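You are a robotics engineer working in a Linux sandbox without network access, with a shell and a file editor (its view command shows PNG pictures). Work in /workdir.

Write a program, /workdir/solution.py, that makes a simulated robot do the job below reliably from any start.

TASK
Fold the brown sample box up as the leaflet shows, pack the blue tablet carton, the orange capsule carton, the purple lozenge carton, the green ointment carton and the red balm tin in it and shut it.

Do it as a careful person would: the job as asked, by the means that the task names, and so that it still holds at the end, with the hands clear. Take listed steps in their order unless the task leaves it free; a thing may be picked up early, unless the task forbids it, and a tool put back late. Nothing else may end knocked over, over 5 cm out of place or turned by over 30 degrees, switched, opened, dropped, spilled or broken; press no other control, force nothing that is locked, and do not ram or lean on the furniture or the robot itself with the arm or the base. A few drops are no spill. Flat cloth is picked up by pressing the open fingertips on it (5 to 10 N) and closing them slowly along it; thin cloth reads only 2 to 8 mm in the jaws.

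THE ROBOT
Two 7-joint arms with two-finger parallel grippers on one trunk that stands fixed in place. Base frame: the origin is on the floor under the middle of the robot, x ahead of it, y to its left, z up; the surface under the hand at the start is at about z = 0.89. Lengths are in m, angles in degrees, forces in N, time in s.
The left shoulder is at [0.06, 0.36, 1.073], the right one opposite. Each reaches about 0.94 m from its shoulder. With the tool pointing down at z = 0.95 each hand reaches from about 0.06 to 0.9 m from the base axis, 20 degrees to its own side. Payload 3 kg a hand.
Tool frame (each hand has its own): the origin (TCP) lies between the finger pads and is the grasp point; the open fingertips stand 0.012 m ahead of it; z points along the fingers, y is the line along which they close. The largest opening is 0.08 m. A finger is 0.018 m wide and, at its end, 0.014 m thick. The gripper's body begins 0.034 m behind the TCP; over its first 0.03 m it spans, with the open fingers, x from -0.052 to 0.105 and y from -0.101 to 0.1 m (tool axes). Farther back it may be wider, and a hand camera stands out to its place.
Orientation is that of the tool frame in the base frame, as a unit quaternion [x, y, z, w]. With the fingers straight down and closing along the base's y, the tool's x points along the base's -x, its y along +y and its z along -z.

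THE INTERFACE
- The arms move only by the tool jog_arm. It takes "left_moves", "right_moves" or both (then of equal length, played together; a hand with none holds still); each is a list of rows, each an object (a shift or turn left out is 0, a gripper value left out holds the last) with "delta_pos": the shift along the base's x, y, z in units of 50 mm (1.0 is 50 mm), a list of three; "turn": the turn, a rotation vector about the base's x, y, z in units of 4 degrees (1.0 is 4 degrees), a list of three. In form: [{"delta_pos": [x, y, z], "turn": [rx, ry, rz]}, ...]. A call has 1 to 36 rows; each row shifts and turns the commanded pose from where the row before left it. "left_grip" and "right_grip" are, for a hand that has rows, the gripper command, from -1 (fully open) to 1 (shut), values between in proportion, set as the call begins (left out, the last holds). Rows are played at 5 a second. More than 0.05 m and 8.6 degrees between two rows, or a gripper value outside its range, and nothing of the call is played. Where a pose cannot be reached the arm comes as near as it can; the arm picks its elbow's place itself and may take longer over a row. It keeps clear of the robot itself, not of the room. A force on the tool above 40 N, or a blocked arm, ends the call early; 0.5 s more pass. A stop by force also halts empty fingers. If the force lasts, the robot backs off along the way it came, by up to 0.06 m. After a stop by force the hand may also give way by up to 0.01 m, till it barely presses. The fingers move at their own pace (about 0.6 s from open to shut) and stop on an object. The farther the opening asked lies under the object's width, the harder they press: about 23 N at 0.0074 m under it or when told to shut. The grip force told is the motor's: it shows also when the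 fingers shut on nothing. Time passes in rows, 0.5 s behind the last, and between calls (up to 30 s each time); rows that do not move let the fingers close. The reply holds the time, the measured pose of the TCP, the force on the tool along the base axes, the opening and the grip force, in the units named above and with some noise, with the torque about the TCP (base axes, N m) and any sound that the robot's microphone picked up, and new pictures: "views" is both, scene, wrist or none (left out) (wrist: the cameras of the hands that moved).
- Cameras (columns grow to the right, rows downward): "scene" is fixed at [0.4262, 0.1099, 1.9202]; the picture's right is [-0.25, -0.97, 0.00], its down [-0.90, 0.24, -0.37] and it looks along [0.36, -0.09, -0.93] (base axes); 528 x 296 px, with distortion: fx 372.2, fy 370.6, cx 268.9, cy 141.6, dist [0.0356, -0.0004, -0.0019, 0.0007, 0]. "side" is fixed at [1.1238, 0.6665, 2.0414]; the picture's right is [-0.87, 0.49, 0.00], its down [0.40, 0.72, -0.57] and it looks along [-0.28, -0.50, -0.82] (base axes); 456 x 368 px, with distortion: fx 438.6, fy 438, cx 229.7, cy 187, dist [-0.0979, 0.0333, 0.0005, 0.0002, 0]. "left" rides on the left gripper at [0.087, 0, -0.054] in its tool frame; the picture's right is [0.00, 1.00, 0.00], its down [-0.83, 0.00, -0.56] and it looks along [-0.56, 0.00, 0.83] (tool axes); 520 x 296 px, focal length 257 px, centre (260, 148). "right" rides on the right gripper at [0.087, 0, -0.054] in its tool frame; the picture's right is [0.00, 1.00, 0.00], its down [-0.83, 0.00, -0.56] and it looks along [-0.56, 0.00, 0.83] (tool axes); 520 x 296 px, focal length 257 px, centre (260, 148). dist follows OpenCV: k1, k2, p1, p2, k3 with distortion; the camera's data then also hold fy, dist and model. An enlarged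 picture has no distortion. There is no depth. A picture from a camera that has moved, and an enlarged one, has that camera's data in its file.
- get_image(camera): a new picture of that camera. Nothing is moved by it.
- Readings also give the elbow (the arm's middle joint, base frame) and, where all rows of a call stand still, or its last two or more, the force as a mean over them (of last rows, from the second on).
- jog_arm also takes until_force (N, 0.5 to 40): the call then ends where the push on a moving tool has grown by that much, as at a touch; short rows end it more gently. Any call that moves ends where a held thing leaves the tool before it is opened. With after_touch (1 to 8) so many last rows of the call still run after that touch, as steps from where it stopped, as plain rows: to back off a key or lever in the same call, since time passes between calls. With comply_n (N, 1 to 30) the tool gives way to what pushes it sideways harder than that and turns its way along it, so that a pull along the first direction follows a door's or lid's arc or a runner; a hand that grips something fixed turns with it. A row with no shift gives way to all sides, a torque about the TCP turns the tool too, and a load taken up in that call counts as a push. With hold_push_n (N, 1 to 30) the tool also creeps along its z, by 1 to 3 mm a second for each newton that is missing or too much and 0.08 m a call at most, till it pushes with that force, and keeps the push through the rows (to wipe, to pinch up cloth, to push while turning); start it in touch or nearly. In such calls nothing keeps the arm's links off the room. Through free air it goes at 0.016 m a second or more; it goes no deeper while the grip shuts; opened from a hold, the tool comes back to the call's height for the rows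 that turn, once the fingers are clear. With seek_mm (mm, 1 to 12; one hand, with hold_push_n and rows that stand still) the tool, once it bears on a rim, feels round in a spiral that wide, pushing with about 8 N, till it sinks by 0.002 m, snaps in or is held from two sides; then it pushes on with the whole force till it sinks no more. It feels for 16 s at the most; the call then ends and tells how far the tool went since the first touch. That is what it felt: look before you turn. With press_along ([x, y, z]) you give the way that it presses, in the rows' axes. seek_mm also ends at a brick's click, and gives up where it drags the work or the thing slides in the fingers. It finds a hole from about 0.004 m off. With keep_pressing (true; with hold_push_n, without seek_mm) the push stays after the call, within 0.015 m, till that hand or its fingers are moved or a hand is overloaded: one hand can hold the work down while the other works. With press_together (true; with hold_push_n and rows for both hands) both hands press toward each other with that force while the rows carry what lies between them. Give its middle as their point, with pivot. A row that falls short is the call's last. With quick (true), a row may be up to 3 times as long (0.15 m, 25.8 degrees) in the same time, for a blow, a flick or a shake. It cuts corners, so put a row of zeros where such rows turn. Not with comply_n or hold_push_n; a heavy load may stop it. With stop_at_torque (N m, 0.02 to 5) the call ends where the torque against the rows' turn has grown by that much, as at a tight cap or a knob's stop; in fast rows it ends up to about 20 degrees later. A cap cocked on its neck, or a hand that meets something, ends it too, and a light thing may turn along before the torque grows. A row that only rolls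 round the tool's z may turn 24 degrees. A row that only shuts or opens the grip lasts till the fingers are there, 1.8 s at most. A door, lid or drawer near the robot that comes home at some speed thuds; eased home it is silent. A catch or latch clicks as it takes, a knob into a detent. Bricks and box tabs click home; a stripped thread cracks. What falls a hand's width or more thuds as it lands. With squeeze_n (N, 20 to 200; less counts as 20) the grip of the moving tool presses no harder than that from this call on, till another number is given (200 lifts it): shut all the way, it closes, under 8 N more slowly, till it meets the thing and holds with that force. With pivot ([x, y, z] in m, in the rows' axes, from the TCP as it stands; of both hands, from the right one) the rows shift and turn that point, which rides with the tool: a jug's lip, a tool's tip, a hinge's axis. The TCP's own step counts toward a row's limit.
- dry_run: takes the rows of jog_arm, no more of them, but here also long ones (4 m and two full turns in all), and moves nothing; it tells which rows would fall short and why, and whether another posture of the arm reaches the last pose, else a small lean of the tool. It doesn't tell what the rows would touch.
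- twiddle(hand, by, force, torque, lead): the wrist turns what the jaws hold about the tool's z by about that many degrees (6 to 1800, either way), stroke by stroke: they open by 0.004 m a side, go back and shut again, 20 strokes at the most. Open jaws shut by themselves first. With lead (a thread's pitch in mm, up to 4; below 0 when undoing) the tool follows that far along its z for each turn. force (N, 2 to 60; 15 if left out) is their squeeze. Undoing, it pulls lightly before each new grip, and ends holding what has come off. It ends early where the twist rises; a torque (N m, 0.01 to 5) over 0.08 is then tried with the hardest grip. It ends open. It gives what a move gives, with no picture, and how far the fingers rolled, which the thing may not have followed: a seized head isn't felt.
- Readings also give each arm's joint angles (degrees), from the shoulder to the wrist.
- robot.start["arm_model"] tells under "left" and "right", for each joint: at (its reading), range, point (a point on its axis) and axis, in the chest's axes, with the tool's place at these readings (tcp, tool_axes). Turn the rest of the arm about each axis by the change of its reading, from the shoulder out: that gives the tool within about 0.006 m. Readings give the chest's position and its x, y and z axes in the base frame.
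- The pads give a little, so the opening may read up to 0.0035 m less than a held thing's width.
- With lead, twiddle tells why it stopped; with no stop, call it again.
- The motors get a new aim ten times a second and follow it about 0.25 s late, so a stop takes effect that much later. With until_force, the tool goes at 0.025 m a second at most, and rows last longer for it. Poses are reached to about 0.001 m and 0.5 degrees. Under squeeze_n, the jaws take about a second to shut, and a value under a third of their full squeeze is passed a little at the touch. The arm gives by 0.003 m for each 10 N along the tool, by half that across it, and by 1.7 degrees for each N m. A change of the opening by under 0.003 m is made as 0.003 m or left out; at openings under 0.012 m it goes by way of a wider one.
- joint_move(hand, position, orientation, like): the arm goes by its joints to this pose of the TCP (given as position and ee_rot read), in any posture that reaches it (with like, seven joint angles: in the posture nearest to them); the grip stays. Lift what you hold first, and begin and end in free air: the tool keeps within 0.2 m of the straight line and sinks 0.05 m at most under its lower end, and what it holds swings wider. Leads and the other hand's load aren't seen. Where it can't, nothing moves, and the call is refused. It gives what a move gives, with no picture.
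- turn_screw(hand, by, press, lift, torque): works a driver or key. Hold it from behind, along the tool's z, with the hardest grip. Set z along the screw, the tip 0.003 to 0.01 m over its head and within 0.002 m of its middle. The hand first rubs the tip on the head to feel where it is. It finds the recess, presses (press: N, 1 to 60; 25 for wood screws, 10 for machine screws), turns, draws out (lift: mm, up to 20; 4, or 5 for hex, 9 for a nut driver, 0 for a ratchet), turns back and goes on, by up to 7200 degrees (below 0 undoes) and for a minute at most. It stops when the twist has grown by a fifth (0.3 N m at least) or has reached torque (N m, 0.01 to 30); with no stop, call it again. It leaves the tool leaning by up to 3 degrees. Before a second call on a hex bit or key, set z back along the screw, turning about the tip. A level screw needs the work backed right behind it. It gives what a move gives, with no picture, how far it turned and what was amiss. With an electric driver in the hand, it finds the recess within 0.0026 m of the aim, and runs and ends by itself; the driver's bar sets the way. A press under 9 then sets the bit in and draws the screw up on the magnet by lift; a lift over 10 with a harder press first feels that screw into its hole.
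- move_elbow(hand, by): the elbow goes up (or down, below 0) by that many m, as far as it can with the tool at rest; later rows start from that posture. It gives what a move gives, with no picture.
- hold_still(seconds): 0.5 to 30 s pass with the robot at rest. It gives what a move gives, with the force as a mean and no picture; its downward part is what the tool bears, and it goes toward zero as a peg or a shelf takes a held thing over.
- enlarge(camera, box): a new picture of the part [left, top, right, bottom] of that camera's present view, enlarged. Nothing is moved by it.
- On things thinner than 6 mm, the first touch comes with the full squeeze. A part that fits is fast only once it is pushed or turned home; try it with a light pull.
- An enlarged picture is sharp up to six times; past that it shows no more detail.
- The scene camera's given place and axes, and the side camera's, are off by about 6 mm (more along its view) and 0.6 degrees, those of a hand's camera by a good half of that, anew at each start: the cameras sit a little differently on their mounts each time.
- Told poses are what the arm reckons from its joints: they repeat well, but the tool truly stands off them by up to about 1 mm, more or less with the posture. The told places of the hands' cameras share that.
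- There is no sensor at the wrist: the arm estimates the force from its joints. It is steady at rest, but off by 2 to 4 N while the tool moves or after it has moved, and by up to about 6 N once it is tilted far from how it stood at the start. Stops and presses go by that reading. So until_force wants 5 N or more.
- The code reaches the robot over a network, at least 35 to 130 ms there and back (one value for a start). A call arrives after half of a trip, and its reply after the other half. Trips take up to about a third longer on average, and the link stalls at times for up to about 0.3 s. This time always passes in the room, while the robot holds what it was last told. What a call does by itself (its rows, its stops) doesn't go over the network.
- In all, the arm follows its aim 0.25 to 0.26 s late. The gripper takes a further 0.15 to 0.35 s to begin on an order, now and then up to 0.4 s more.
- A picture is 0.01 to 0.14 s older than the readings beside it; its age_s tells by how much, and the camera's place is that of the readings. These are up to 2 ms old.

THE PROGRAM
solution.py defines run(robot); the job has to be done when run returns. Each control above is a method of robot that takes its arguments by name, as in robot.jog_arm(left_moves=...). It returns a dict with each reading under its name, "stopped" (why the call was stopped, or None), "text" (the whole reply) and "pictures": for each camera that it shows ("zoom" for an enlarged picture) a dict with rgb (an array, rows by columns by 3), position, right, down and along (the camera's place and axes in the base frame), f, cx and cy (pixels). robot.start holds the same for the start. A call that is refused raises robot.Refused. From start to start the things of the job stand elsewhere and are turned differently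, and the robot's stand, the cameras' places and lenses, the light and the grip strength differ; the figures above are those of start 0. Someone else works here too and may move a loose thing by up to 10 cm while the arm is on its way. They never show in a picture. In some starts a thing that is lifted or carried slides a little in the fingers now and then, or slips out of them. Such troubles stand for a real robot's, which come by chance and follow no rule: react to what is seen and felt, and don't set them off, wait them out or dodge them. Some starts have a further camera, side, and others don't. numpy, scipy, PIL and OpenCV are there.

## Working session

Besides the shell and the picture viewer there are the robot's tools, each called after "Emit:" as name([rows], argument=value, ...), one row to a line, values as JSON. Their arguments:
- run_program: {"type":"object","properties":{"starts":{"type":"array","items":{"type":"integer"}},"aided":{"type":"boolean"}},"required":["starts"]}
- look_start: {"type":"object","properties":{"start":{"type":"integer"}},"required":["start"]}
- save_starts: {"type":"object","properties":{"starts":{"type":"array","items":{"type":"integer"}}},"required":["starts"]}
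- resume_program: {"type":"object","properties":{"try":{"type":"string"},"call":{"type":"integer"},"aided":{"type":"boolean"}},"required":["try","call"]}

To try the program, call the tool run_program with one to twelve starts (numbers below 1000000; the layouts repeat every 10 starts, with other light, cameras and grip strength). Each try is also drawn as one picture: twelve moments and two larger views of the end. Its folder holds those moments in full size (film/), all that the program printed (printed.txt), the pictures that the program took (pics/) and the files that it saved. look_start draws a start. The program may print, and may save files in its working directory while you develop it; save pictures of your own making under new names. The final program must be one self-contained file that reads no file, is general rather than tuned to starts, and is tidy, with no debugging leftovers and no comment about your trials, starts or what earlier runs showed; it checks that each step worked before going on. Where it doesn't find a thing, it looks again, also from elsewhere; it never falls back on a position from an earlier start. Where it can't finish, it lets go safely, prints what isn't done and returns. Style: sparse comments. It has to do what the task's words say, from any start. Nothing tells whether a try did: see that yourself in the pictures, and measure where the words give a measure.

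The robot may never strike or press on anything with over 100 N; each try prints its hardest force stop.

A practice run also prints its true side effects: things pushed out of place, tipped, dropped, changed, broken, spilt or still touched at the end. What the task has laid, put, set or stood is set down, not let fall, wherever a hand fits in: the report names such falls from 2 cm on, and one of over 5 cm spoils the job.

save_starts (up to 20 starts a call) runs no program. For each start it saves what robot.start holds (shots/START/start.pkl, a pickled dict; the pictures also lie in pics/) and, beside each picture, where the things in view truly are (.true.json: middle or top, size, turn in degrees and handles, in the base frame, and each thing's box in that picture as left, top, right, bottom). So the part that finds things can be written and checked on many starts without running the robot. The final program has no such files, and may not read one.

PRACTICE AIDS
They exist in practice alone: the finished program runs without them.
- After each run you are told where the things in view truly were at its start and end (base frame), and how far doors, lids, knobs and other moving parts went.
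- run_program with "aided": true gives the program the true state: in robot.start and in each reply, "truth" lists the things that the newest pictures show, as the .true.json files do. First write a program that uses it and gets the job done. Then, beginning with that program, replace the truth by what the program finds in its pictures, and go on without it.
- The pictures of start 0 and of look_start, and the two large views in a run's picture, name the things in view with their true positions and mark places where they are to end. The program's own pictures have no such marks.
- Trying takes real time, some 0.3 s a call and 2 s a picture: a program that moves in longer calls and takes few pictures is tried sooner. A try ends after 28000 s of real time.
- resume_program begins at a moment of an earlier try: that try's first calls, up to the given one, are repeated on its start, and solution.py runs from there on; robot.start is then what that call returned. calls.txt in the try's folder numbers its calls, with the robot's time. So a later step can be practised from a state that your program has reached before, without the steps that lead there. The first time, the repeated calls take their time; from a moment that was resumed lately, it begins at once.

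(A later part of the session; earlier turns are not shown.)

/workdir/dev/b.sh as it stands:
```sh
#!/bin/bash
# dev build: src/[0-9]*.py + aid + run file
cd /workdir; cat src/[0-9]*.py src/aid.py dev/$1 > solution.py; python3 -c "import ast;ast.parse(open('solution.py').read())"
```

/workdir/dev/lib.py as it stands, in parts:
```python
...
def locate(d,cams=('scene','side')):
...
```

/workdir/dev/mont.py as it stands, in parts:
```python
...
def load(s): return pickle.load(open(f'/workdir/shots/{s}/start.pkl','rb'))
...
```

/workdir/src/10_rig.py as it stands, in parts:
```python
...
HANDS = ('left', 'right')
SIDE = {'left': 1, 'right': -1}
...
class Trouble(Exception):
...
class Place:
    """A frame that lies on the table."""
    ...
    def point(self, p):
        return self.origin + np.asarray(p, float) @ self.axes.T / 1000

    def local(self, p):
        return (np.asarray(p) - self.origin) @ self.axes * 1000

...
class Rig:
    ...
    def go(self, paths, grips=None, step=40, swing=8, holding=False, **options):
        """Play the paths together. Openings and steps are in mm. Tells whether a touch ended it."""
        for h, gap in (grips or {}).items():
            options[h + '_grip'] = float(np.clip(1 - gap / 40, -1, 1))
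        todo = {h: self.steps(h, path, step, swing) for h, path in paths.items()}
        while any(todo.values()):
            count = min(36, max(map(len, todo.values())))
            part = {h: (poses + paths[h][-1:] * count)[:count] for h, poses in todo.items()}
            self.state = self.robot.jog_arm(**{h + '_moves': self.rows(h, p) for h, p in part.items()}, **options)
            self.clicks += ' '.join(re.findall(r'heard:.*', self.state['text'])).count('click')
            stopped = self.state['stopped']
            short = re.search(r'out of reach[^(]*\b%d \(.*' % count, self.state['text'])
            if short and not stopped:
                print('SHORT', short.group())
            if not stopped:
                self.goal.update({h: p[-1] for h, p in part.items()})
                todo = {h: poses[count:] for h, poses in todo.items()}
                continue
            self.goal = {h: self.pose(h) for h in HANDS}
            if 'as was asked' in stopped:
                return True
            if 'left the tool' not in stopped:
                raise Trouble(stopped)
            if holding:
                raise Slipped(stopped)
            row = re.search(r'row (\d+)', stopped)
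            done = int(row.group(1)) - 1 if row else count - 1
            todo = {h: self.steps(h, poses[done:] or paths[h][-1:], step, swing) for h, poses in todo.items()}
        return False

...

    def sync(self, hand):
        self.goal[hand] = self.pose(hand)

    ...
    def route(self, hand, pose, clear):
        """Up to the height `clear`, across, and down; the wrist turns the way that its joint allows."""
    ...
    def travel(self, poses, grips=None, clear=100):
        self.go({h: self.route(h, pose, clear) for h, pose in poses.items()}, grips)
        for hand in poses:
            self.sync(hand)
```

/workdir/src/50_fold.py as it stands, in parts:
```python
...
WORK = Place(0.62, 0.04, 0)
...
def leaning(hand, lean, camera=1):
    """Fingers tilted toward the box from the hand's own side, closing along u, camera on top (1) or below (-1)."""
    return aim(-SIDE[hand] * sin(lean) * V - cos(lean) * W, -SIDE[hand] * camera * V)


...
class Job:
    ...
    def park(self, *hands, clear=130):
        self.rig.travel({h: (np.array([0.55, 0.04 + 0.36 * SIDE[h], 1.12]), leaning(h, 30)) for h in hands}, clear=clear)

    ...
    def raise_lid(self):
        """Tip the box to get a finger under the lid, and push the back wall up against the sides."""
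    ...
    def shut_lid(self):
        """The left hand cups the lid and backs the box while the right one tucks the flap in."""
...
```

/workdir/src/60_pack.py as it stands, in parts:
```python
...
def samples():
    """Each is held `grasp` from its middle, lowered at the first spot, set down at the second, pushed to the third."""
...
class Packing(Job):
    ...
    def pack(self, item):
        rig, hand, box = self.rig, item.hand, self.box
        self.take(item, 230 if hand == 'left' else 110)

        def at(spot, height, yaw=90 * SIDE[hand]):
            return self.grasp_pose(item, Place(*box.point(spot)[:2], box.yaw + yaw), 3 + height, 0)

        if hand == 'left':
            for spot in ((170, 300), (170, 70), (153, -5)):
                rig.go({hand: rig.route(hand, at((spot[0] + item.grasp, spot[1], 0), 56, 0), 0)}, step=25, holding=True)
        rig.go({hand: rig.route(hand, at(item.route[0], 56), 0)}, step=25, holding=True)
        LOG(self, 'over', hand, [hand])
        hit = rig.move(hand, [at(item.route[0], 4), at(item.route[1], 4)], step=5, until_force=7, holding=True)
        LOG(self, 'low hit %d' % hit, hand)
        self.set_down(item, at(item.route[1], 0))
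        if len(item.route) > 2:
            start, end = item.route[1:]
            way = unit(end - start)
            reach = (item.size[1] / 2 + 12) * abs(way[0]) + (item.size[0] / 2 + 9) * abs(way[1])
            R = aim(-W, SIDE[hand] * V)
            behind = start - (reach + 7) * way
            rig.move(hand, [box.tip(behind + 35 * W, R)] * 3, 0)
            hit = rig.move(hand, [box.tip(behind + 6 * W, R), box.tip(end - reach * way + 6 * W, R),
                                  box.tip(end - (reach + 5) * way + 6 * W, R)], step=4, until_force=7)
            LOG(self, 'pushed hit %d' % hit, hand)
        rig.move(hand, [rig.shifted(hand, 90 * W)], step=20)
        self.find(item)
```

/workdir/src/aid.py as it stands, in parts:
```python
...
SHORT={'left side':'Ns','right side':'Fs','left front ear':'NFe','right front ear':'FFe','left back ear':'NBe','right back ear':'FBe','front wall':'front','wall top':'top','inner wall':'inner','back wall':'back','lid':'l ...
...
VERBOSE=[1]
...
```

Emit:
resume_program(try="045_start33", call=267, aided=true)

```text
start 33: the program ran to its end; ended at 912 s after 227 calls; force stops 1, the hardest at 44 N; side effects: sb box flap is still touched; green ointment carton was let fall 5 cm into its place; picture: runs/047_start33/film.png
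truly, at the start (base frame, m): brown sample box middle [0.645, -0.008, 0.891], turned -19.0 degrees; blue tablet carton middle [0.614, -0.298, 0.903], turned -106.0 degrees; brown sample box inside top [0.646, -0.006, 0.893], turned -19.0 degrees; orange capsule carton middle [0.686, -0.318, 0.903], turned -106.0 degrees; purple lozenge carton middle [0.925, 0.254, 0.903], turned -158.0 degrees; green ointment carton middle [0.957, 0.175, 0.904], turned -158.0 degrees; red balm tin middle [0.758, -0.338, 0.903], turned -106.0 degrees; brown sample box left back ear middle [0.563, 0.123, 0.891], turned to 0.0 degrees (shut 90.0, open 0.0); brown sample box left side middle [0.531, 0.031, 0.891], turned to 0.0 degrees (shut 90.0, open 0.0); brown sample box left lid wing middle [0.603, 0.211, 0.891], turned to 0.0 degrees (shut 90.0, open 0.0); brown sample box back wall middle [0.677, 0.085, 0.891], turned to -0.0 degrees (shut 90.0, open 0.0); steel sample tray middle [0.686, -0.318, 0.896], turned -106.0 degrees; brown sample box left front ear middle [0.499, -0.064, 0.891], turned to -0.0 degrees (shut 90.0, open 0.0); brown sample box lid middle [0.706, 0.172, 0.891], turned to -0.0 degrees (shut 90.0, open 0.0); brown sample box inner wall middle [0.597, -0.151, 0.891], turned to -0.0 degrees (shut 90.0, open 0.0); brown sample box wall top middle [0.605, -0.126, 0.891], turned to -0.0 degrees (shut 90.0, open 0.0)
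truly, at the end (base frame, m): brown sample box middle [0.562, 0.114, 0.892], turned 26.0 degrees; blue tablet carton middle [0.602, -0.006, 0.899], turned -72.0 degrees; brown sample box inside top [0.561, 0.115, 0.893], turned 26.0 degrees; orange capsule carton middle [0.623, 0.154, 0.903], turned -63.0 degrees; purple lozenge carton middle [0.696, 0.342, 0.899], turned -105.0 degrees; green ointment carton middle [0.702, 0.285, 0.9], turned -153.0 degrees; red balm tin middle [0.61, 0.092, 0.903], turned -80.0 degrees; brown sample box wall top middle [0.593, 0.05, 0.939], turned to 90.9 degrees (shut 90.0, open 0.0); brown sample box inner wall middle [0.592, 0.053, 0.915], turned to 88.3 degrees (shut 90.0, open 0.0); brown sample box lid flap middle [0.529, 0.18, 1.034], turned to 54.0 degrees (shut 90.0, open 0.0); brown sample box lid middle [0.515, 0.209, 0.959], turned to 102.3 degrees (shut 90.0, open 0.0); brown sample box right front ear middle [0.654, 0.08, 0.915], turned to 89.6 degrees (shut 90.0, open 0.0); brown sample box left lid wing middle [0.441, 0.152, 0.958], turned to 92.7 degrees (shut 90.0, open 0.0); brown sample box right lid wing middle [0.604, 0.233, 0.958], turned to 92.4 degrees (shut 90.0, open 0.0); brown sample box back wall middle [0.518, 0.201, 0.891], turned to 0.1 degrees (shut 90.0, open 0.0); brown sample box left back ear middle [0.469, 0.142, 0.915], turned to 98.5 degrees (shut 90.0, open 0.0)
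truly, parts that move: brown sample box left back ear turns from 90 (shut) to 0 (open) degrees: 0 at the start, 0 to 98.5 on the way, 98.5 at the end; brown sample box left side turns from 90 (shut) to 0 (open) degrees: 0 at the start, 0 to 89.5 on the way, 89.3 at the end; brown sample box left lid wing turns from 90 (shut) to 0 (open) degrees: 0 at the start, 0 to 154.3 on the way, 92.7 at the end; brown sample box back wall turns from 90 (shut) to 0 (open) degrees: -0 at the start, -0.2 to 67.6 on the way, 0.1 at the end; brown sample box left front ear turns from 90 (shut) to 0 (open) degrees: -0 at the start, -0 to 89.6 on the way, 89.6 at the end; brown sample box lid turns from 90 (shut) to 0 (open) degrees: -0 at the start, -0.1 to 102.3 on the way, 102.3 at the end; brown sample box inner wall turns from 90 (shut) to 0 (open) degrees: -0 at the start, -0 to 91.6 on the way, 88.3 at the end; brown sample box wall top turns from 90 (shut) to 0 (open) degrees: -0 at the start, -0 to 90.9 on the way, 90.9 at the end
ft hand out of reach, approached as far as the arm can: row 2 (row 2: the arm would meet the other arm; short by 0.004 m and 0.0 degrees)
   ! jog_arm left hand out of reach, approached as far as the arm can: row 2 (row 2: the arm would meet the other arm; short by 0.015 m and 7.0 degrees)
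  over t=843 | L [178  71  63] e[198  93  -2] F[11 32 -7] o26.1 g22 | R [112 -25 145] e[ 10 -14   6] F[-13 -31   7] o80.0 g0 | Fs=89.2 NBe=84.8 FBe=84.7 front=89.4 top=88.4 inner=90.7 back=22.3 lid=12.6 Fw=91.1 
  low hit 1 t=844 | L [178  70  55] e[0 0 0] F[-1  1 -2] o26.1 g23 | R [111 -23 139] e[0 0 0] F[-1  1  2] o80.0 g0 |  
  down t=846 | L [175  68  55] e[0 0 0] F[ 1  0 -1] o26.1 g23 | R [111 -26 140] e[0 0 0] F[-2  0  3] o80.0 g0 |  
ITEM green ointment carton [0.702, 0.285, 0.9] -153.0 0 [204.3  68.3  10. ]
   ! jog_arm right hand out of reach, approached as far as the arm can: row 1 (row 1: the arm is stretched; short by 0.03 m and 0.0 degrees)
BOX [0.5499 0.1324] 26.6 tilt 0 Fs=89.2 FBe=84.7 front=89.4 top=88.4 inner=90.7 back=22.3 lid=12.6 flap=41.8 Fw=91.1
ITEM red balm tin [0.758, -0.338, 0.903] -106.0 0 [ -24.6 -513.8   13. ]
ITEM red balm tin [0.758, -0.338, 0.903] -106.0 0 [ -24.6 -513.8   13. ]
  at red balm tin lean 0 hit 0 t=868 | R [ -24 -513   13] e[ 0  1 -1] F[0 0 3] o63.1 g0 | L [118 233 220] e[0 0 0] F[ 0 -2 -1] o80.0 g0 |  
  lift t=871 | R [ -25 -513   39] e[0 1 0] F[-2  1  0] o45.6 g25 | L [118 233 220] e[0 0 0] F[ 0 -2 -1] o80.0 g0 | Fs=89.2 FBe=84.7 back=22.3 lid=12.6 flap=41.8 Nw=91.8 Fw=91.1 
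  over t=878 | R [ 37 -35  69] e[-1  1  0] F[0 0 1] o45.6 g25 | L [118 234 220] e[0 0 0] F[ 0 -1  0] o80.0 g0 | Ns=89.3 Fs=89.2 NBe=84.8 FBe=84.7 front=89.4 top=88.4 inner=90.7 back=22.3 flap=41.8 
  low hit 1 t=880 | R [ 38 -35  31] e[0 0 0] F[-2  1  4] o45.5 g25 | L [118 233 220] e[0 0 0] F[ 0 -1  0] o80.0 g0 |  
  down t=882 | R [ 38 -35  31] e[0 0 0] F[-2  1  4] o45.5 g25 | L [118 233 220] e[0 0 0] F[ 0 -1  0] o80.0 g0 |  
ITEM red balm tin [0.599, 0.114, 0.912] -77.0 28 [ 35.6 -38.5  22. ]
BOX [0.5499 0.1323] 26.8 tilt 0 Ns=89.3 Fs=89.2 FFe=89.6 front=89.4 top=88.4 inner=90.7 lid=12.6 flap=41.8 Nw=91.8 Fw=91.1
   ! jog_arm stopped in row 35 (left hand): the force on the tool passed its limit at 44 N (the readings are from after the stop); the commanded pose is now the measured one
TROUBLE stopped in row 35 (left hand): the force on the tool passed its limit at 44 N (the readings are from after the stop); the commanded pose is now the measured one
```

```bash
cd /workdir; cut -c1-260 runs/047_start33/printed.txt | grep -v "^  open\|^  s2\|^  off" | head -70
```

```text
   ! jog_arm left hand out of reach, approached as far as the arm can: row 1 (row 1: the arm would meet the other arm; short by 0.004 m and 0.0 degrees)
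   ! jog_arm left hand out of reach, approached as far as the arm can: row 1 (row 1: the arm would meet the other arm; short by 0.028 m and 0.0 degrees)
BOX [ 0.6157 -0.0866] -3.4 tilt 0 Ns=89.5 Fs=89.2 NBe=84.6 FBe=84.5 top=89.2 inner=89.9 flap=52.1 Nw=1.5
BOX [ 0.6157 -0.0862] -3.4 tilt 0 FBe=84.5 front=89.4 top=89.2 inner=89.9 flap=52.1 Nw=1.5
  sq t=563 | L [-94 223   1] e[1 0 9] F[-4  2 22] o73.5 g18 | R [ 25 140   7] e[ 1  1 12] F[-2  4 25] o0.0 g25 |  
found [0.6035 0.     0.    ]
  s1 t=564 | L [-94 223   9] e[-1 -1  8] F[-11   4  22] o67.9 g18 | R [ 25 140   7] e[ 1  1 12] F[-2  4 26] o0.0 g26 | Ns=89.4 Fs=89.2 NBe=84.6 FBe=84.5 flap=52.1 Nw=24.5 
  over t=589 | L [-26 223  17] e[0 0 1] F[-1 -1  3] o80.0 g0 | R [ 25 139   7] e[ 2  0 12] F[-2  4 25] o0.0 g25 |  
BOX [ 0.6146 -0.0873] -3.3 tilt 0 Ns=89.4 Fs=89.1 front=89.4 top=89.2 inner=89.9 flap=52.0 Nw=92.0
  sq t=619 | L [ 95 223   2] e[ 3  0 11] F[ 9  0 17] o73.6 g17 | R [-25 140   7] e[ 1  1 13] F[-5 -1 28] o0.0 g22 |  
found [0.4216 0.     0.    ]
  s1 t=621 | L [ 96 225  10] e[ 6  1 10] F[17 -1 15] o64.7 g8 | R [-26 140   7] e[ 1  1 13] F[-7 -2 28] o0.0 g23 | Ns=89.4 Fs=89.1 NBe=84.6 FBe=84.5 inner=89.9 flap=51.9 Nw=92.0 Fw=21.6 
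  over t=646 | L [ 27 223  17] e[0 0 1] F[-1 -1  3] o80.0 g0 | R [-26 140   7] e[ 1  1 13] F[-6 -1 28] o0.0 g23 |  
BOX [ 0.6154 -0.0878] -2.7 tilt 0 Ns=89.3 Fs=89.1 front=89.4 top=89.2 inner=89.9 flap=51.9 Nw=92.0 Fw=91.1
  pitched t=669 | L [  0 305   9] e[0 0 0] F[ 1 -1 -2] o0.0 g0 | R [  0 -74  27] e[0 0 1] F[0 0 2] o9.4 g32 | Ns=89.3 Fs=89.1 NBe=84.6 front=89.5 top=89.0 inner=91.6 flap=51.9 Nw=92.0 Fw=91.0 
  under t=671 | L [  0 254  10] e[0 0 0] F[ 0 -2 -1] o0.0 g0 | R [  0 -74  26] e[ 0 -1  1] F[0 0 3] o9.4 g32 | Ns=89.3 Fs=89.1 NBe=84.6 front=89.5 top=89.0 inner=91.6 flap=51.9 Nw=92.0 Fw=91.0 
  down t=674 | L [  0 256  30] e[0 0 0] F[ 1  0 -1] o0.0 g0 | R [  0 -71  24] e[1 0 5] F[-4  0 11] o9.4 g32 | Ns=89.3 Fs=89.1 NBe=84.6 front=90.1 top=89.1 inner=91.5 lid=6.0 flap=51.8 Nw=92.0 Fw=91.0 
   ! jog_arm the right forearm leant on something, up to 10 N
  up t=680 | L [  1  63 164] e[1 3 1] F[1 5 0] o0.0 g0 | R [  0 -72  24] e[ 1 -2  5] F[-4  0  9] o9.4 g32 | Ns=89.3 Fs=89.2 front=89.5 top=89.2 inner=91.3 back=67.4 lid=38.6 flap=32.1 Nw=92.0 Fw=91.0 
   ! jog_arm the right forearm leant on something, up to 7 N
BOX [0.6197 0.04  ] -0.0 tilt 0 Ns=89.3 Fs=89.2 NBe=85.3 FBe=85.0 back=27.6 lid=13.7 flap=41.7 Nw=92.0 Fw=91.0
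ITEM blue tablet carton [0.614, -0.298, 0.903] -106.0 0 [  -5.5 -338.    13. ]
ITEM blue tablet carton [0.614, -0.298, 0.903] -106.0 0 [  -5.5 -338.    13. ]
  at blue tablet carton lean 0 hit 0 t=713 | R [  -6 -338   13] e[ 0  0 -1] F[-1 -1  3] o57.8 g0 | L [-70 354 219] e[ 0 -1  0] F[ 0 -1 -1] o79.7 g0 |  
  lift t=715 | R [  -6 -338   39] e[0 0 0] F[-1  0  2] o40.7 g25 | L [-70 354 219] e[ 0 -1  0] F[ 0 -1 -1] o79.7 g0 | Ns=89.3 front=89.4 top=88.4 inner=90.7 back=27.6 lid=13.7 flap=41.7 Nw=92.0 Fw=91.0 
  over t=720 | R [-36  22  69] e[0 0 0] F[-2 -1  1] o40.7 g25 | L [-70 354 219] e[ 0 -1  0] F[ 0 -1  0] o79.7 g0 | Ns=89.3 Fs=89.2 NBe=85.2 FBe=84.9 front=89.4 top=88.4 inner=90.7 lid=13.7 flap=41.7 Nw=92.0 
  low hit 1 t=722 | R [-35  22  59] e[0 0 0] F[-2  0  2] o40.7 g24 | L [-70 354 219] e[0 0 0] F[0 0 0] o79.7 g0 |  
  down t=723 | R [-36  22  59] e[0 0 0] F[-1  1  2] o40.7 g25 | L [-70 354 219] e[0 0 0] F[0 0 0] o79.7 g0 |  
  pushed hit 1 t=729 | R [-2 28 20] e[0 0 0] F[0 0 4] o0.0 g22 | L [-70 354 219] e[0 0 0] F[ 0 -1  0] o79.7 g0 |  
ITEM blue tablet carton [0.584, 0.059, 0.899] -100.0 0 [-35.8  19.    9. ]
BOX [0.6237 0.168 ] -16.1 tilt 0 Ns=89.3 NBe=85.2 FBe=84.9 back=27.3 lid=13.6 flap=41.7 Nw=92.0 Fw=91.0
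ITEM orange capsule carton [0.686, -0.318, 0.903] -106.0 0 [ 194.7 -449.7   13. ]
ITEM orange capsule carton [0.686, -0.318, 0.903] -106.0 0 [ 194.7 -449.7   13. ]
  at orange capsule carton lean 0 hit 0 t=751 | R [ 195 -449   14] e[0 0 0] F[-2  0  4] o57.8 g0 | L [-133  197  220] e[0 0 0] F[ 0  0 -1] o79.7 g0 |  
  lift t=754 | R [ 195 -449   39] e[0 1 0] F[-1 -1  1] o40.6 g25 | L [-133  197  220] e[0 0 0] F[ 0  1 -1] o79.7 g0 | Ns=89.3 NBe=85.2 FBe=84.9 back=27.3 lid=13.6 flap=41.7 Nw=92.0 Fw=91.0 
   ! jog_arm right hand out of reach, approached as far as the arm can: row 29 (row 29: the arm is stretched; short by 0.016 m and 0.0 degrees)
  over t=761 | R [39  8 69] e[  3 -14   0] F[-1  0  0] o40.6 g25 | L [-133  197  220] e[0 0 0] F[ 0 -1 -1] o79.7 g0 | Ns=89.3 Fs=89.2 NFe=89.6 NBe=85.2 FBe=84.9 front=89.4 top=88.4 inner=90.7 back=27.3 
  low hit 0 t=764 | R [44 14 18] e[  2 -15   1] F[-1 -2  2] o40.6 g25 | L [-134  197  220] e[-1  0  0] F[0 0 0] o79.7 g0 |  
   ! jog_arm right hand out of reach, approached as far as the arm can: row 1 (row 1: the arm is stretched; short by 0.003 m and 0.0 degrees)
  down t=765 | R [44 14 18] e[  2 -15   9] F[-1 -2  2] o40.6 g25 | L [-134  197  220] e[-1  0  0] F[ 0  0 -1] o79.7 g0 |  
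  pushed hit 0 t=773 | R [26 13 18] e[  2 -16   9] F[-1 -1  0] o0.0 g22 | L [-133  197  220] e[0 0 0] F[ 0  0 -2] o79.7 g0 |  
ITEM orange capsule carton [0.689, 0.164, 0.902] -106.0 0 [63.8 14.2 12. ]
   ! jog_arm right hand out of reach, approached as far as the arm can: row 1 (row 1: the arm is stretched; short by 0.04 m and 0.0 degrees)
BOX [0.6236 0.168 ] -16.2 tilt 0 Ns=89.3 Fs=89.2 NFe=89.6 NBe=85.2 FBe=84.9 front=89.4 top=88.4 inner=90.7 back=27.3 Nw=92.0
   ! jog_arm right hand out of reach, approached as far as the arm can: row 1 (row 1: the arm is stretched; short by 0.025 m and 0.0 degrees)
ITEM purple lozenge carton [0.741, 0.519, 0.899] -180.0 0 [ 14.7 369.8   9. ]
ITEM purple lozenge carton [0.741, 0.519, 0.899] -180.0 0 [ 14.7 369.8   9. ]
  at purple lozenge carton lean 0 hit 0 t=792 | L [ -6 364   5] e[ 1  0 -1] F[ 0 -1  0] o55.6 g0 | R [ 24  10 120] e[0 0 0] F[-2  0  2] o80.0 g0 |  
  lift t=795 | L [ -7 364  30] e[ 0  0 -1] F[ 1 -2 -1] o37.4 g26 | R [ 24  10 120] e[0 0 0] F[-2  0  2] o80.0 g0 | Ns=89.3 Fs=89.2 NBe=85.2 FBe=84.9 front=89.4 top=88.4 inner=90.7 back=27.3 flap=41.7 
   ! jog_arm left hand out of reach, approached as far as the arm can: row 13 (row 13: the arm is stretched; short by 0.017 m and 1.0 degrees)
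   ! jog_arm left hand out of reach, approached as far as the arm can: row 10 (row 10: the arm would meet the other arm; short by 0.005 m and 0.0 degrees)
   ! jog_arm left hand out of reach, approached as far as the arm can: row 2 (row 2: the arm would meet the other arm; short by 0.012 m and 0.0 degrees)
  over t=806 | L [  8 145  60] e[  2 166  -5] F[ 0  0 -1] o37.4 g25 | R [ 23  10 120] e[0 0 0] F[0 0 2] o80.0 g0 | Fs=89.2 NBe=84.8 FBe=84.7 front=89.4 top=88.4 inner=90.7 back=28.4 lid=14.0 Fw=91.4 
  low hit 0 t=809 | L [ 22 145   9] e[  2 166  -4] F[-1  0 -2] o37.4 g25 | R [ 23  10 120] e[0 0 0] F[0 0 3] o80.0 g0 |  
  down t=811 | L [ 22 146   5] e[0 0 0] F[-1  1 -1] o37.4 g25 | R [ 23  10 120] e[0 0 0] F[0 0 3] o80.0 g0 |  
   ! jog_arm left hand out of reach, approached as far as the arm can: row 2 (row 2: the arm would meet the other arm; short by 0.039 m and 0.0 degrees)
  pushed hit 0 t=819 | L [ 22 142   5] e[  2 157  -4] F[ 0  0 -1] o0.0 g25 | R [ 23  10 120] e[0 0 0] F[-2 -1  2] o80.0 g0 |  
ITEM purple lozenge carton [0.696, 0.342, 0.899] -105.0 0 [ 20.9 187.3   9. ]
   ! jog_arm right hand out of reach, approached as far as the arm can: row 1 (row 1: the arm is stretched; short by 0.023 m and 0.0 degrees)
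BOX [0.5499 0.1324] 26.6 tilt 0 Fs=89.2 NBe=84.8 FBe=84.7 front=89.4 top=88.4 inner=90.7 back=22.3 lid=12.6 Fw=91.1
   ! jog_arm right hand out of reach, approached as far as the arm can: row 1 (row 1: the arm is stretched; short by 0.02 m and 0.0 degrees)
ITEM green ointment carton [0.74, 0.43, 0.9] -179.0 0 [303.2 181.   10. ]
ITEM green ointment carton [0.74, 0.43, 0.9] -179.0 0 [303.2 181.   10. ]
  at green ointment carton lean 0 hit 0 t=832 | L [277 194   5] e[ 0  0 -1] F[ 0 -1 -2] o43.0 g0 | R [101 -11 139] e[0 0 1] F[-2 -1  2] o80.0 g0 |  
  lift t=834 | L [276 194  31] e[0 0 0] F[-1  0 -2] o26.1 g22 | R [101 -11 139] e[0 0 1] F[-2 -1  2] o80.0 g0 | Ns=89.3 Fs=89.2 NBe=84.8 FBe=84.7 front=89.4 top=88.4 back=22.3 lid=12.6 Fw=91.1 
   ! jog_arm left hand out of reach, approached as far as the arm can: row 2 (row 2: the arm would meet the other arm; short by 0.004 m and 0.0 degrees)
   ! jog_arm left hand out of reach, approached as far as the arm can: row 2 (row 2: the arm would meet the other arm; short by 0.015 m and 7.0 degrees)
  over t=843 | L [178  71  63] e[198  93  -2] F[11 32 -7] o26.1 g22 | R [112 -25 145] e[ 10 -14   6] F[-13 -31   7] o80.0 g0 | Fs=89.2 NBe=84.8 FBe=84.7 front=89.4 top=88.4 inner=90.7 back=22.3 lid=12.6 Fw=91.1 
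  low hit 1 t=844 | L [178  70  55] e[0 0 0] F[-1  1 -2] o26.1 g23 | R [111 -23 139] e[0 0 0] F[-1  1  2] o80.0 g0 |  
  down t=846 | L [175  68  55] e[0 0 0] F[ 1  0 -1] o26.1 g23 | R [111 -26 140] e[0 0 0] F[-2  0  3] o80.0 g0 |  
```

View /workdir/runs/047_start33/film.png

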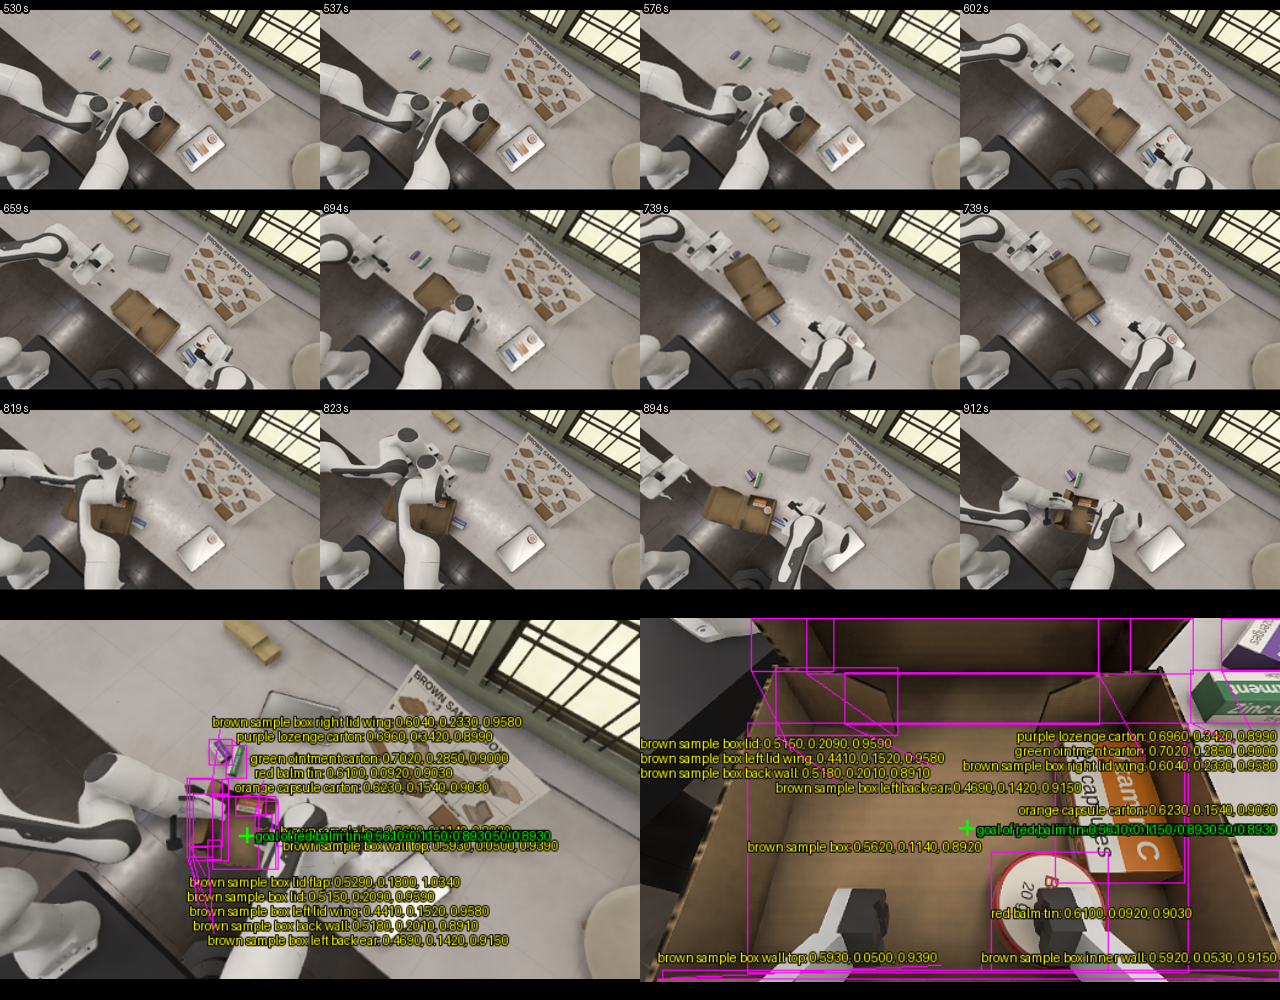

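```bash
cd /workdir; grep -H "^\[" runs/041_start*/printed.txt | cut -c1-120; grep -n "" runs/047_start33/calls.txt | sed -n '330,400p' | awk '{printf "%s %s %s | ", $1,$2,$4} END{print ""}'; ls runs/047_start33/*.pkl; cat runs/047_start33/pics/$(ls runs/047_start33/pics | grep left.json | head -1)
```

```text
runs/041_start31/printed.txt:[-37.6, 40.4, 72.9, 120.8, -48.6, 56.3, -171.1]
runs/041_start31/printed.txt:[9.8, 34.9, 17.2, 92.3, -11.9, 54.6, 85.1]
runs/041_start31/printed.txt:[5.2, 23.7, 33.1, 114.2, -17.8, 46.8, -186.1]
runs/041_start31/printed.txt:[41.2, 41.5, -15.1, 80.7, 11.5, 59.2, 77.4]
runs/041_start33/printed.txt:[-36.8, 38.1, 71.4, 121.3, -46.0, 54.5, -172.5]
runs/041_start33/printed.txt:[10.4, 34.6, 16.5, 92.6, -11.6, 54.5, 85.1]
runs/041_start33/printed.txt:[1.9, 24.3, 36.7, 114.3, -19.6, 47.3, -184.6]
runs/041_start33/printed.txt:[38.3, 40.8, -11.1, 81.1, 8.2, 58.9, 79.2]
runs/041_start36/printed.txt:[-37.7, 41.6, 73.3, 120.4, -49.3, 56.8, -171.8]
runs/041_start36/printed.txt:[8.9, 35.5, 18.2, 91.5, -12.4, 55.1, 84.4]
runs/041_start36/printed.txt:[7.4, 23.5, 30.8, 113.6, -16.2, 47.1, -186.5]
runs/041_start36/printed.txt:[41.9, 41.9, -16.2, 80.4, 12.6, 59.4, 76.6]
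runs/041_start37/printed.txt:[-37.4, 40.2, 72.5, 120.6, -47.8, 56.2, -171.7]
runs/041_start37/printed.txt:[10.2, 35.0, 16.7, 91.7, -11.8, 55.4, 84.3]
runs/041_start37/printed.txt:[4.2, 24.1, 34.3, 113.9, -18.1, 47.5, -185.1]
runs/041_start37/printed.txt:[40.7, 41.5, -14.4, 80.5, 11.1, 59.4, 77.9]
runs/041_start38/printed.txt:[-38.9, 43.2, 74.8, 120.2, -50.4, 58.6, -170.6]
runs/041_start38/printed.txt:[7.7, 35.2, 19.6, 92.3, -13.8, 54.8, 86.0]
runs/041_start38/printed.txt:[5.2, 23.7, 33.3, 114.1, -17.8, 47.1, -185.8]
runs/041_start38/printed.txt:[40.9, 41.7, -14.7, 80.2, 11.3, 59.6, 77.6]
330:330 635.5 jog_arm | 331:331 646.1 hold_still | 332:332 648.6 jog_arm | 333:333 649.6 jog_arm | 334:334 650.8 jog_arm | 335:335 658.5 jog_arm | 336:336 658.6 get_image | 337:337 658.7 get_image | 338:338 658.8 get_image | 339:339 658.9 get_image | 340:340 666.5 jog_arm | 341:341 667.8 jog_arm | 342:342 669.0 jog_arm | 343:343 669.1 get_image | 344:344 671.0 jog_arm | 345:345 671.1 get_image | 346:346 672.4 jog_arm | 347:347 673.6 jog_arm | 348:348 673.7 get_image | 349:349 680.1 jog_arm | 350:350 680.2 get_image | 351:351 684.1 jog_arm | 352:352 685.1 jog_arm | 353:353 687.6 jog_arm | 354:354 688.8 jog_arm | 355:355 692.0 jog_arm | 356:356 693.1 jog_arm | 357:357 694.5 jog_arm | 358:358 699.9 jog_arm | 359:359 700.0 get_image | 360:360 700.0 get_image | 361:361 700.1 get_image | 362:362 700.2 get_image | 363:363 702.2 jog_arm | 364:364 702.3 get_image | 365:365 709.5 jog_arm | 366:366 709.5 get_image | 367:367 710.9 jog_arm | 368:368 712.7 jog_arm | 369:369 714.1 jog_arm | 370:370 715.2 jog_arm | 371:371 715.3 get_image | 372:372 720.3 jog_arm | 373:373 720.4 get_image | 374:374 721.8 jog_arm | 375:375 723.0 jog_arm | 376:376 724.3 jog_arm | 377:377 725.5 jog_arm | 378:378 727.4 jog_arm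 | 379:379 729.4 jog_arm | 380:380 731.0 jog_arm | 381:381 731.0 get_image | 382:382 738.8 jog_arm | 383:383 738.8 get_image | 384:384 738.9 get_image | 385:385 739.1 get_image | 386:386 739.1 get_image | 387:387 740.9 jog_arm | 388:388 741.0 get_image | 389:389 748.2 jog_arm | 390:390 748.3 get_image | 391:391 749.6 jog_arm | 392:392 751.4 jog_arm | 393:393 753.0 jog_arm | 394:394 754.2 jog_arm | 395:395 754.2 get_image | 396:396 760.7 jog_arm | 397:397 760.8 get_image | 398:398 764.1 jog_arm | 399:399 764.9 jog_arm | 400:400 766.1 jog_arm | 
runs/047_start33/truth_0545.pkl
runs/047_start33/truth_0602.pkl
runs/047_start33/truth_0658.pkl
runs/047_start33/truth_0699.pkl
runs/047_start33/truth_0738.pkl
runs/047_start33/truth_0775.pkl
runs/047_start33/truth_0823.pkl
runs/047_start33/truth_0853.pkl
runs/047_start33/truth_0894.pkl
{"position": [0.5328, 0.2209, 0.9575], "right": [0.9986, -0.0493, 0.0207], "down": [-0.0523, -0.8231, 0.5655], "along": [-0.0108, -0.5658, -0.8245], "f": 257.1, "cx": 260.0, "cy": 148.0, "age_s": 0.09}
```

```bash
cd /workdir; python3 - <<'E'
s=open('src/60_pack.py').read()
s=s.replace("at((spot[0] + item.grasp, spot[1], 0), 56, 0), 0)}","at((spot[0] + item.grasp, spot[1], 0), 56, 0), 71 + item.bite)}")
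s=s.replace("at(item.route[0], 56), 0)}","at(item.route[0], 56), 71 + item.bite)}")
s=s.replace("""        LOG(self, 'low hit %d' % hit, hand)
""","""        LOG(self, 'low hit %d' % hit, hand)
        if hit: raise Trouble('hit')
""")
open('src/60_pack.py','w').write(s)
s=open('src/10_rig.py').read()
s=s.replace("""                print('SHORT', short.group())
""","""                print('SHORT', short.group())
""")
s=s.replace("""    def sync(self, hand):""","""    def raise_elbow(self, hand):
        self.state = self.robot.move_elbow(hand=hand, by=0.2)
        self.sync(hand)

    def sync(self, hand):""")
open('src/10_rig.py','w').write(s)
E
cat > dev/r2.py <<'E'
def run(robot):
    VERBOSE[0]=0
    j=Packing(robot); rig=j.rig
    S=samples()
    def J(tag): print(tag,'t=%.1f'%rig.state['clock'],[(rig.state[h+'_joint angles'],rig.state[h+'_elbow']) for h in HANDS])
    def look(clear=200,**want):
        rig.travel({h:(j.box.point(np.array([0,62+SIDE[h]*260,230])),leaning(h,58)) for h in HANDS},{h:80 for h in HANDS},clear=clear)
        j.locate()
        import pickle; pickle.dump(j.T,open('truth_%04d.pkl'%rig.state['clock'],'wb'))
        A={SHORT[k]:t['now'] for k,t in j.T.items() if k in SHORT}
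        for k,lo in want.items():
            if A.get(k,lo)<lo: raise Trouble('%s %.0f'%(k,A[k]))
    try:
        j.locate(); J('before')
        for h in HANDS: rig.raise_elbow(h); J('elbow')
        j.raise_lid(); J('raised'); look(230,back=35); J('look')
        for h in HANDS: rig.raise_elbow(h); J('elbow')
        for it in S:
            b=j.box
            j.pack(it); J('packed'); j.park(it.hand,clear=110 if it.hand=='right' else 230); j.locate()
            if np.linalg.norm(j.box.origin-b.origin)>0.01 or np.linalg.norm((j.box.local(it.place.origin)-it.route[-1])[:2])>8: raise Trouble('moved')
        look(230)
        for h in HANDS: rig.raise_elbow(h); J('elbow')
        j.shut_lid(); J('shut'); look()
    except Trouble as e: print('TROUBLE',e)
E
dev/b.sh r2.py
cat > dev/mock.py <<'E'
"""kinematic mock: prints waypoints in the box frame"""
import sys,pickle,numpy as np
from scipy.spatial.transform import Rotation as Rot
class Refused(Exception): pass
class Mock:
    Refused=Refused
    def __init__(s):
        s.start=pickle.load(open('/workdir/shots/0/start.pkl','rb')); s.st={k:v for k,v in s.start.items() if k not in('pictures','arm_model')}
        s.st.update(text='',stopped=None); s.trace=[]
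    def jog_arm(s,**k):
        n=0
        for h in('left','right'):
            rows=k.get(h+'_moves') or []; n=max(n,len(rows)); assert len(rows)<=36
            if h+'_grip' in k: s.st[h+'_opening']=(1-k[h+'_grip'])*0.04
            for r in rows:
                d=np.array(r['delta_pos'])*.05; t=np.array(r['turn'])*4
                assert np.linalg.norm(d)<=.05 and np.linalg.norm(t)<=8.6
                s.st[h+'_position']=(np.array(s.st[h+'_position'])+d).tolist()
                s.st[h+'_ee_rot']=(Rot.from_rotvec(t,degrees=True)*Rot.from_quat(s.st[h+'_ee_rot'])).as_quat().tolist()
                s.trace.append((h,np.array(s.st[h+'_position']),Rot.from_quat(s.st[h+'_ee_rot']).as_matrix(),s.st[h+'_opening']))
        s.st['clock']+=n*.2+.6
        return dict(s.st)
    def hold_still(s,seconds): s.st['clock']+=seconds; return dict(s.st)
    def move_elbow(s,**k): return dict(s.st)
    def get_image(s,camera): return dict(s.st)
E
cat > /tmp/a.py <<'E'
import sys; sys.path.insert(0,'dev'); from mock import *
exec(''.join(open(f'src/{f}.py').read() for f in('10_rig','50_fold','60_pack')))
np.set_printoptions(suppress=True,precision=0)
LOG=lambda *a,**k:None
r=Mock(); j=Packing(r); j.box=WORK
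P={'blue':(0.614,-0.298,-106,4),'oran':(0.686,-0.318,-106,4),'purp':(0.74,0.52,0,0),'gree':(0.74,0.43,0,0),'red ':(0.758,-0.338,-90,4)}
def find(it): p=P[it.name[:4]]; it.place=Place(*p[:3]); it.level=p[3]
j.find=find
j.rig.travel({h:(j.box.point(np.array([0,62+SIDE[h]*260,230])),leaning(h,58)) for h in HANDS},clear=230)
for it in samples()[0:3:2]:
    r.trace=[]; j.pack(it); j.park(it.hand,clear=110 if it.hand=='right' else 230); print(it.name)
    print(' | '.join('%s y%.0f'%(WORK.local(p+0.012*R[:,2]),np.degrees(np.arctan2(R[1,0],R[0,0]))) for h,p,R,o in r.trace[::3]))
E
python3 /tmp/a.py
```

```text
blue tablet carton
[   0. -188.  224.] y90 | [  -1. -203.  210.] y116 | [  -1. -218.  197.] y134 | [  -2. -234.  184.] y148 | [  -2. -249.  170.] y161 | [  -3. -265.  157.] y175 | [  -4. -280.  144.] y-169 | [  -4. -296.  132.] y-152 | [  -5. -312.  119.] y-135 | [  -6. -328.  106.] y-117 | [  -6. -338.   84.] y-106 | [  -6. -338.   54.] y-106 | [  -6. -338.   31.] y-106 | [  -6. -338.   18.] y-106 | [  -6. -338.   22.] y-106 | [  -6. -338.   54.] y-106 | [  -9. -302.   69.] y-104 | [ -13. -248.   69.] y-102 | [ -18. -194.   69.] y-100 | [ -23. -140.   69.] y-97 | [-27. -86.  69.] y-95 | [-31. -32.  69.] y-92 | [-36.  22.  69.] y-90 | [-36.  22.  60.] y-90 | [-36.  22.  45.] y-90 | [-36.  22.  31.] y-90 | [-36.  22.  17.] y-90 | [-42.  29.  15.] y-90 | [-42.  29.  11.] y-90 | [-42.  29.  18.] y-90 | [-22.  29.  37.] y-90 | [-2. 29. 38.] y-90 | [-2. 29. 27.] y-90 | [-2. 29. 16.] y-90 | [-6. 29.  9.] y-90 | [-17.  29.   9.] y-90 | [-29.  29.   9.] y-90 | [-24.  29.  27.] y-90 | [-24.  29.  81.] y-90 | [-26.  15. 103.] y-97 | [-31. -28. 117.] y-117 | [-36. -70. 130.] y-137 | [ -41. -113.  143.] y-157 | [ -46. -155.  157.] y-177 | [ -51. -198.  170.] y164 | [ -56. -240.  184.]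 y145 | [ -61. -283.  197.] y126 | [ -67. -326.  211.] y105 | [ -70. -354.  220.] y90
purple lozenge carton
[  0. 312. 224.] y-90 | [  7. 323. 223.] y-120 | [ 14. 335. 222.] y-140 | [ 21. 346. 222.] y-155 | [ 27. 358. 221.] y-169 | [ 34. 370. 221.] y177 | [ 41. 381. 220.] y161 | [ 48. 393. 220.] y142 | [ 55. 405. 219.] y122 | [ 62. 417. 219.] y101 | [ 68. 429. 219.] y81 | [ 75. 440. 218.] y62 | [ 82. 452. 218.] y44 | [ 89. 464. 218.] y25 | [ 96. 476. 218.] y6 | [ 98. 480. 147.] y-0 | [ 98. 480.  76.] y0 | [ 98. 480.  31.] y0 | [ 98. 480.  19.] y0 | [ 98. 480.   6.] y0 | [ 98. 480.  23.] y0 | [ 98. 480.  65.] y0 | [116. 435.  65.] y0 | [134. 390.  65.] y0 | [152. 345.  65.] y0 | [170. 300.  65.] y0 | [170. 284.  65.] y0 | [170. 234.  65.] y0 | [170. 185.  65.] y0 | [170. 136.  65.] y0 | [170.  86.  65.] y0 | [170.  70.  65.] y0 | [161.  33.  65.] y0 | [153.  -5.  65.] y0 | [141.  -6.  65.] y8 | [104. -10.  65.] y30 | [ 67. -14.  65.] y53 | [ 30. -18.  65.] y75 | [  6. -21.  65.] y90 | [  6. -21.  51.] y90 | [  6. -21.  37.] y90 | [  6. -21.  22.] y90 | [ 11. -21.  13.] y90 | [ 20. -21.  11.] y90 | [ 20. -21.   7.] y90 | [ 20. -21.  14.] y90 | [ 20. -48.  38.] y90 | [ 20. -48.  34.] y90 | [ 20. -48.  23.] y90 | [ 20. -48.  13.] y90 | [ 20. -40.   9.] y90 | [ 20. -29.   9.] y90 | [ 20. -18.   9.] y90 | [ 20. -12.   9.] y90 | [ 20. -15.  45.] y90 | [ 20. -15.  99.] y90 | [ 20. -15. 218.] y90 | [ 10.  26. 218.] y110 | [  0.  67. 218.] y130 | [-10. 108. 218.] y150 | [-20. 149. 218.] y170 | [-30. 190. 219.] y-170 | [-40. 231. 219.] y-152 | [-50. 272. 219.] y-132 | [-60. 313. 219.] y-112 | [-70. 354. 220.] y-90
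```

Emit:
resume_program(try="047_start33", call=339, aided=true)

```text
start 33: the program ran to its end; ended at 703 s after 29 calls; force stops 0; side effects: none; picture: runs/048_start33/film.png
truly, at the start (base frame, m): brown sample box middle [0.645, -0.008, 0.891], turned -19.0 degrees; blue tablet carton middle [0.614, -0.298, 0.903], turned -106.0 degrees; brown sample box inside top [0.646, -0.006, 0.893], turned -19.0 degrees; orange capsule carton middle [0.686, -0.318, 0.903], turned -106.0 degrees; purple lozenge carton middle [0.925, 0.254, 0.903], turned -158.0 degrees; green ointment carton middle [0.957, 0.175, 0.904], turned -158.0 degrees; red balm tin middle [0.758, -0.338, 0.903], turned -106.0 degrees; brown sample box left back ear middle [0.563, 0.123, 0.891], turned to 0.0 degrees (shut 90.0, open 0.0); brown sample box left side middle [0.531, 0.031, 0.891], turned to 0.0 degrees (shut 90.0, open 0.0); brown sample box left lid wing middle [0.603, 0.211, 0.891], turned to 0.0 degrees (shut 90.0, open 0.0); brown sample box back wall middle [0.677, 0.085, 0.891], turned to -0.0 degrees (shut 90.0, open 0.0); steel sample tray middle [0.686, -0.318, 0.896], turned -106.0 degrees; brown sample box left front ear middle [0.499, -0.064, 0.891], turned to -0.0 degrees (shut 90.0, open 0.0); brown sample box lid middle [0.706, 0.172, 0.891], turned to -0.0 degrees (shut 90.0, open 0.0); brown sample box inner wall middle [0.597, -0.151, 0.891], turned to -0.0 degrees (shut 90.0, open 0.0); brown sample box wall top middle [0.605, -0.126, 0.891], turned to -0.0 degrees (shut 90.0, open 0.0)
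truly, at the end (base frame, m): brown sample box middle [0.619, 0.041, 0.891], turned 0.0 degrees; blue tablet carton middle [0.614, -0.298, 0.903], turned -106.0 degrees; brown sample box inside top [0.619, 0.043, 0.893], turned 0.0 degrees; orange capsule carton middle [0.686, -0.318, 0.903], turned -106.0 degrees; green ointment carton middle [0.74, 0.43, 0.9], turned -179.0 degrees; red balm tin middle [0.758, -0.338, 0.903], turned -106.0 degrees; brown sample box lid flap middle [0.619, 0.259, 1.027], turned to 41.6 degrees (shut 90.0, open 0.0); brown sample box lid middle [0.619, 0.207, 0.961], turned to 14.9 degrees (shut 90.0, open 0.0); brown sample box right lid wing middle [0.71, 0.197, 0.976], turned to 91.0 degrees (shut 90.0, open 0.0); brown sample box left lid wing middle [0.527, 0.197, 0.976], turned to 92.0 degrees (shut 90.0, open 0.0); brown sample box back wall middle [0.619, 0.136, 0.903], turned to 28.4 degrees (shut 90.0, open 0.0); steel sample tray middle [0.686, -0.318, 0.896], turned -106.0 degrees; brown sample box right back ear middle [0.689, 0.114, 0.915], turned to 85.0 degrees (shut 90.0, open 0.0); brown sample box left back ear middle [0.549, 0.114, 0.915], turned to 85.3 degrees (shut 90.0, open 0.0); brown sample box right side middle [0.716, 0.041, 0.915], turned to 89.2 degrees (shut 90.0, open 0.0); brown sample box left side middle [0.522, 0.041, 0.915], turned to 89.3 degrees (shut 90.0, open 0.0)
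truly, parts that move: brown sample box left back ear turns from 90 (shut) to 0 (open) degrees: 0 at the start, 0 to 85.3 on the way, 85.3 at the end; brown sample box left side turns from 90 (shut) to 0 (open) degrees: 0 at the start, 0 to 89.5 on the way, 89.3 at the end; brown sample box left lid wing turns from 90 (shut) to 0 (open) degrees: 0 at the start, 0 to 154.3 on the way, 92 at the end; brown sample box back wall turns from 90 (shut) to 0 (open) degrees: -0 at the start, -0.2 to 66.9 on the way, 28.4 at the end; brown sample box left front ear turns from 90 (shut) to 0 (open) degrees: -0 at the start, -0 to -0 on the way, -0 at the end; brown sample box lid turns from 90 (shut) to 0 (open) degrees: -0 at the start, -0.1 to 40.9 on the way, 14.9 at the end; brown sample box inner wall turns from 90 (shut) to 0 (open) degrees: -0 at the start, -0 to 91.4 on the way, 90.5 at the end; brown sample box wall top turns from 90 (shut) to 0 (open) degrees: -0 at the start, -0 to 89.5 on the way, 88.6 at the end
BOX [ 0.6154 -0.0878] -2.7 tilt 0 Ns=89.3 Fs=89.1 front=89.4 top=89.2 inner=89.9 flap=51.9 Nw=92.0 Fw=91.1
before t=658.9 [([-76.6, 31.8, 85.1, 115.5, 31.0, 58.0, 79.4], [0.1799, 0.5091, 1.3379]), ([51.7, 6.4, -63.4, 116.3, 61.9, 86.1, 57.9], [0.1621, -0.3489, 1.383])]
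   ! move_elbow left hand out of reach, approached as far as the arm can: row 1
elbow t=660.5 [([-64.0, 14.3, 65.9, 113.4, 49.1, 68.6, 68.9], [0.1761, 0.427, 1.3712]), ([51.7, 6.4, -63.4, 116.3, 61.9, 86.1, 57.9], [0.1621, -0.3489, 1.383])]
   ! move_elbow right hand out of reach, approached as far as the arm can: row 1
elbow t=661.4 [([-64.0, 14.4, 66.0, 113.4, 49.0, 68.6, 68.9], [0.1761, 0.427, 1.3712]), ([51.7, 6.4, -63.4, 116.3, 61.9, 86.1, 57.9], [0.1621, -0.3489, 1.383])]
  pitched t=672 | L [  0 305   9] e[0 0 0] F[ 0 -1 -2] o0.0 g0 | R [  0 -73  25] e[0 0 0] F[-2  1  3] o9.4 g32 | Ns=89.3 Fs=89.1 FBe=84.4 front=89.5 top=89.2 inner=91.3 flap=51.9 Nw=92.0 Fw=91.0 
  under t=674 | L [  0 254  10] e[0 0 0] F[0 0 0] o0.0 g0 | R [  0 -73  25] e[0 0 0] F[-2  1  2] o9.4 g32 | Ns=89.3 Fs=89.1 FBe=84.4 front=89.5 top=89.2 inner=91.4 flap=51.9 Nw=92.0 Fw=91.0 
  down t=676 | L [  0 257  30] e[0 1 0] F[ 0  0 -1] o0.0 g0 | R [  0 -71  25] e[1 0 6] F[-1 -2 14] o9.4 g32 | Ns=89.3 Fs=89.2 FBe=84.4 front=90.1 top=89.3 inner=91.4 lid=5.8 flap=51.8 Nw=92.0 Fw=91.0 
   ! jog_arm the right forearm leant on something, up to 12 N
  up t=682 | L [  1  64 165] e[1 4 2] F[-1  6  2] o0.0 g0 | R [  0 -71  25] e[1 0 6] F[-2  0 13] o9.4 g33 | Ns=89.3 Fs=89.2 front=89.5 top=89.5 inner=91.1 back=66.0 lid=40.9 flap=26.6 Nw=92.0 Fw=91.0 
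   ! jog_arm the right forearm leant on something, up to 7 N
raised t=696.8 [([-70.4, -12.1, 51.3, 120.2, 37.8, 81.9, 58.8], [0.115, 0.323, 1.393]), ([68.7, 28.9, -44.1, 100.6, 22.7, 59.6, 16.3], [0.188, -0.1903, 1.3211])]
BOX [0.6193 0.041 ] 0.0 tilt 0 Ns=89.3 Fs=89.2 NBe=85.3 FBe=85.0 back=28.4 lid=14.9 flap=41.6 Nw=92.0 Fw=91.0
TROUBLE back 28
```

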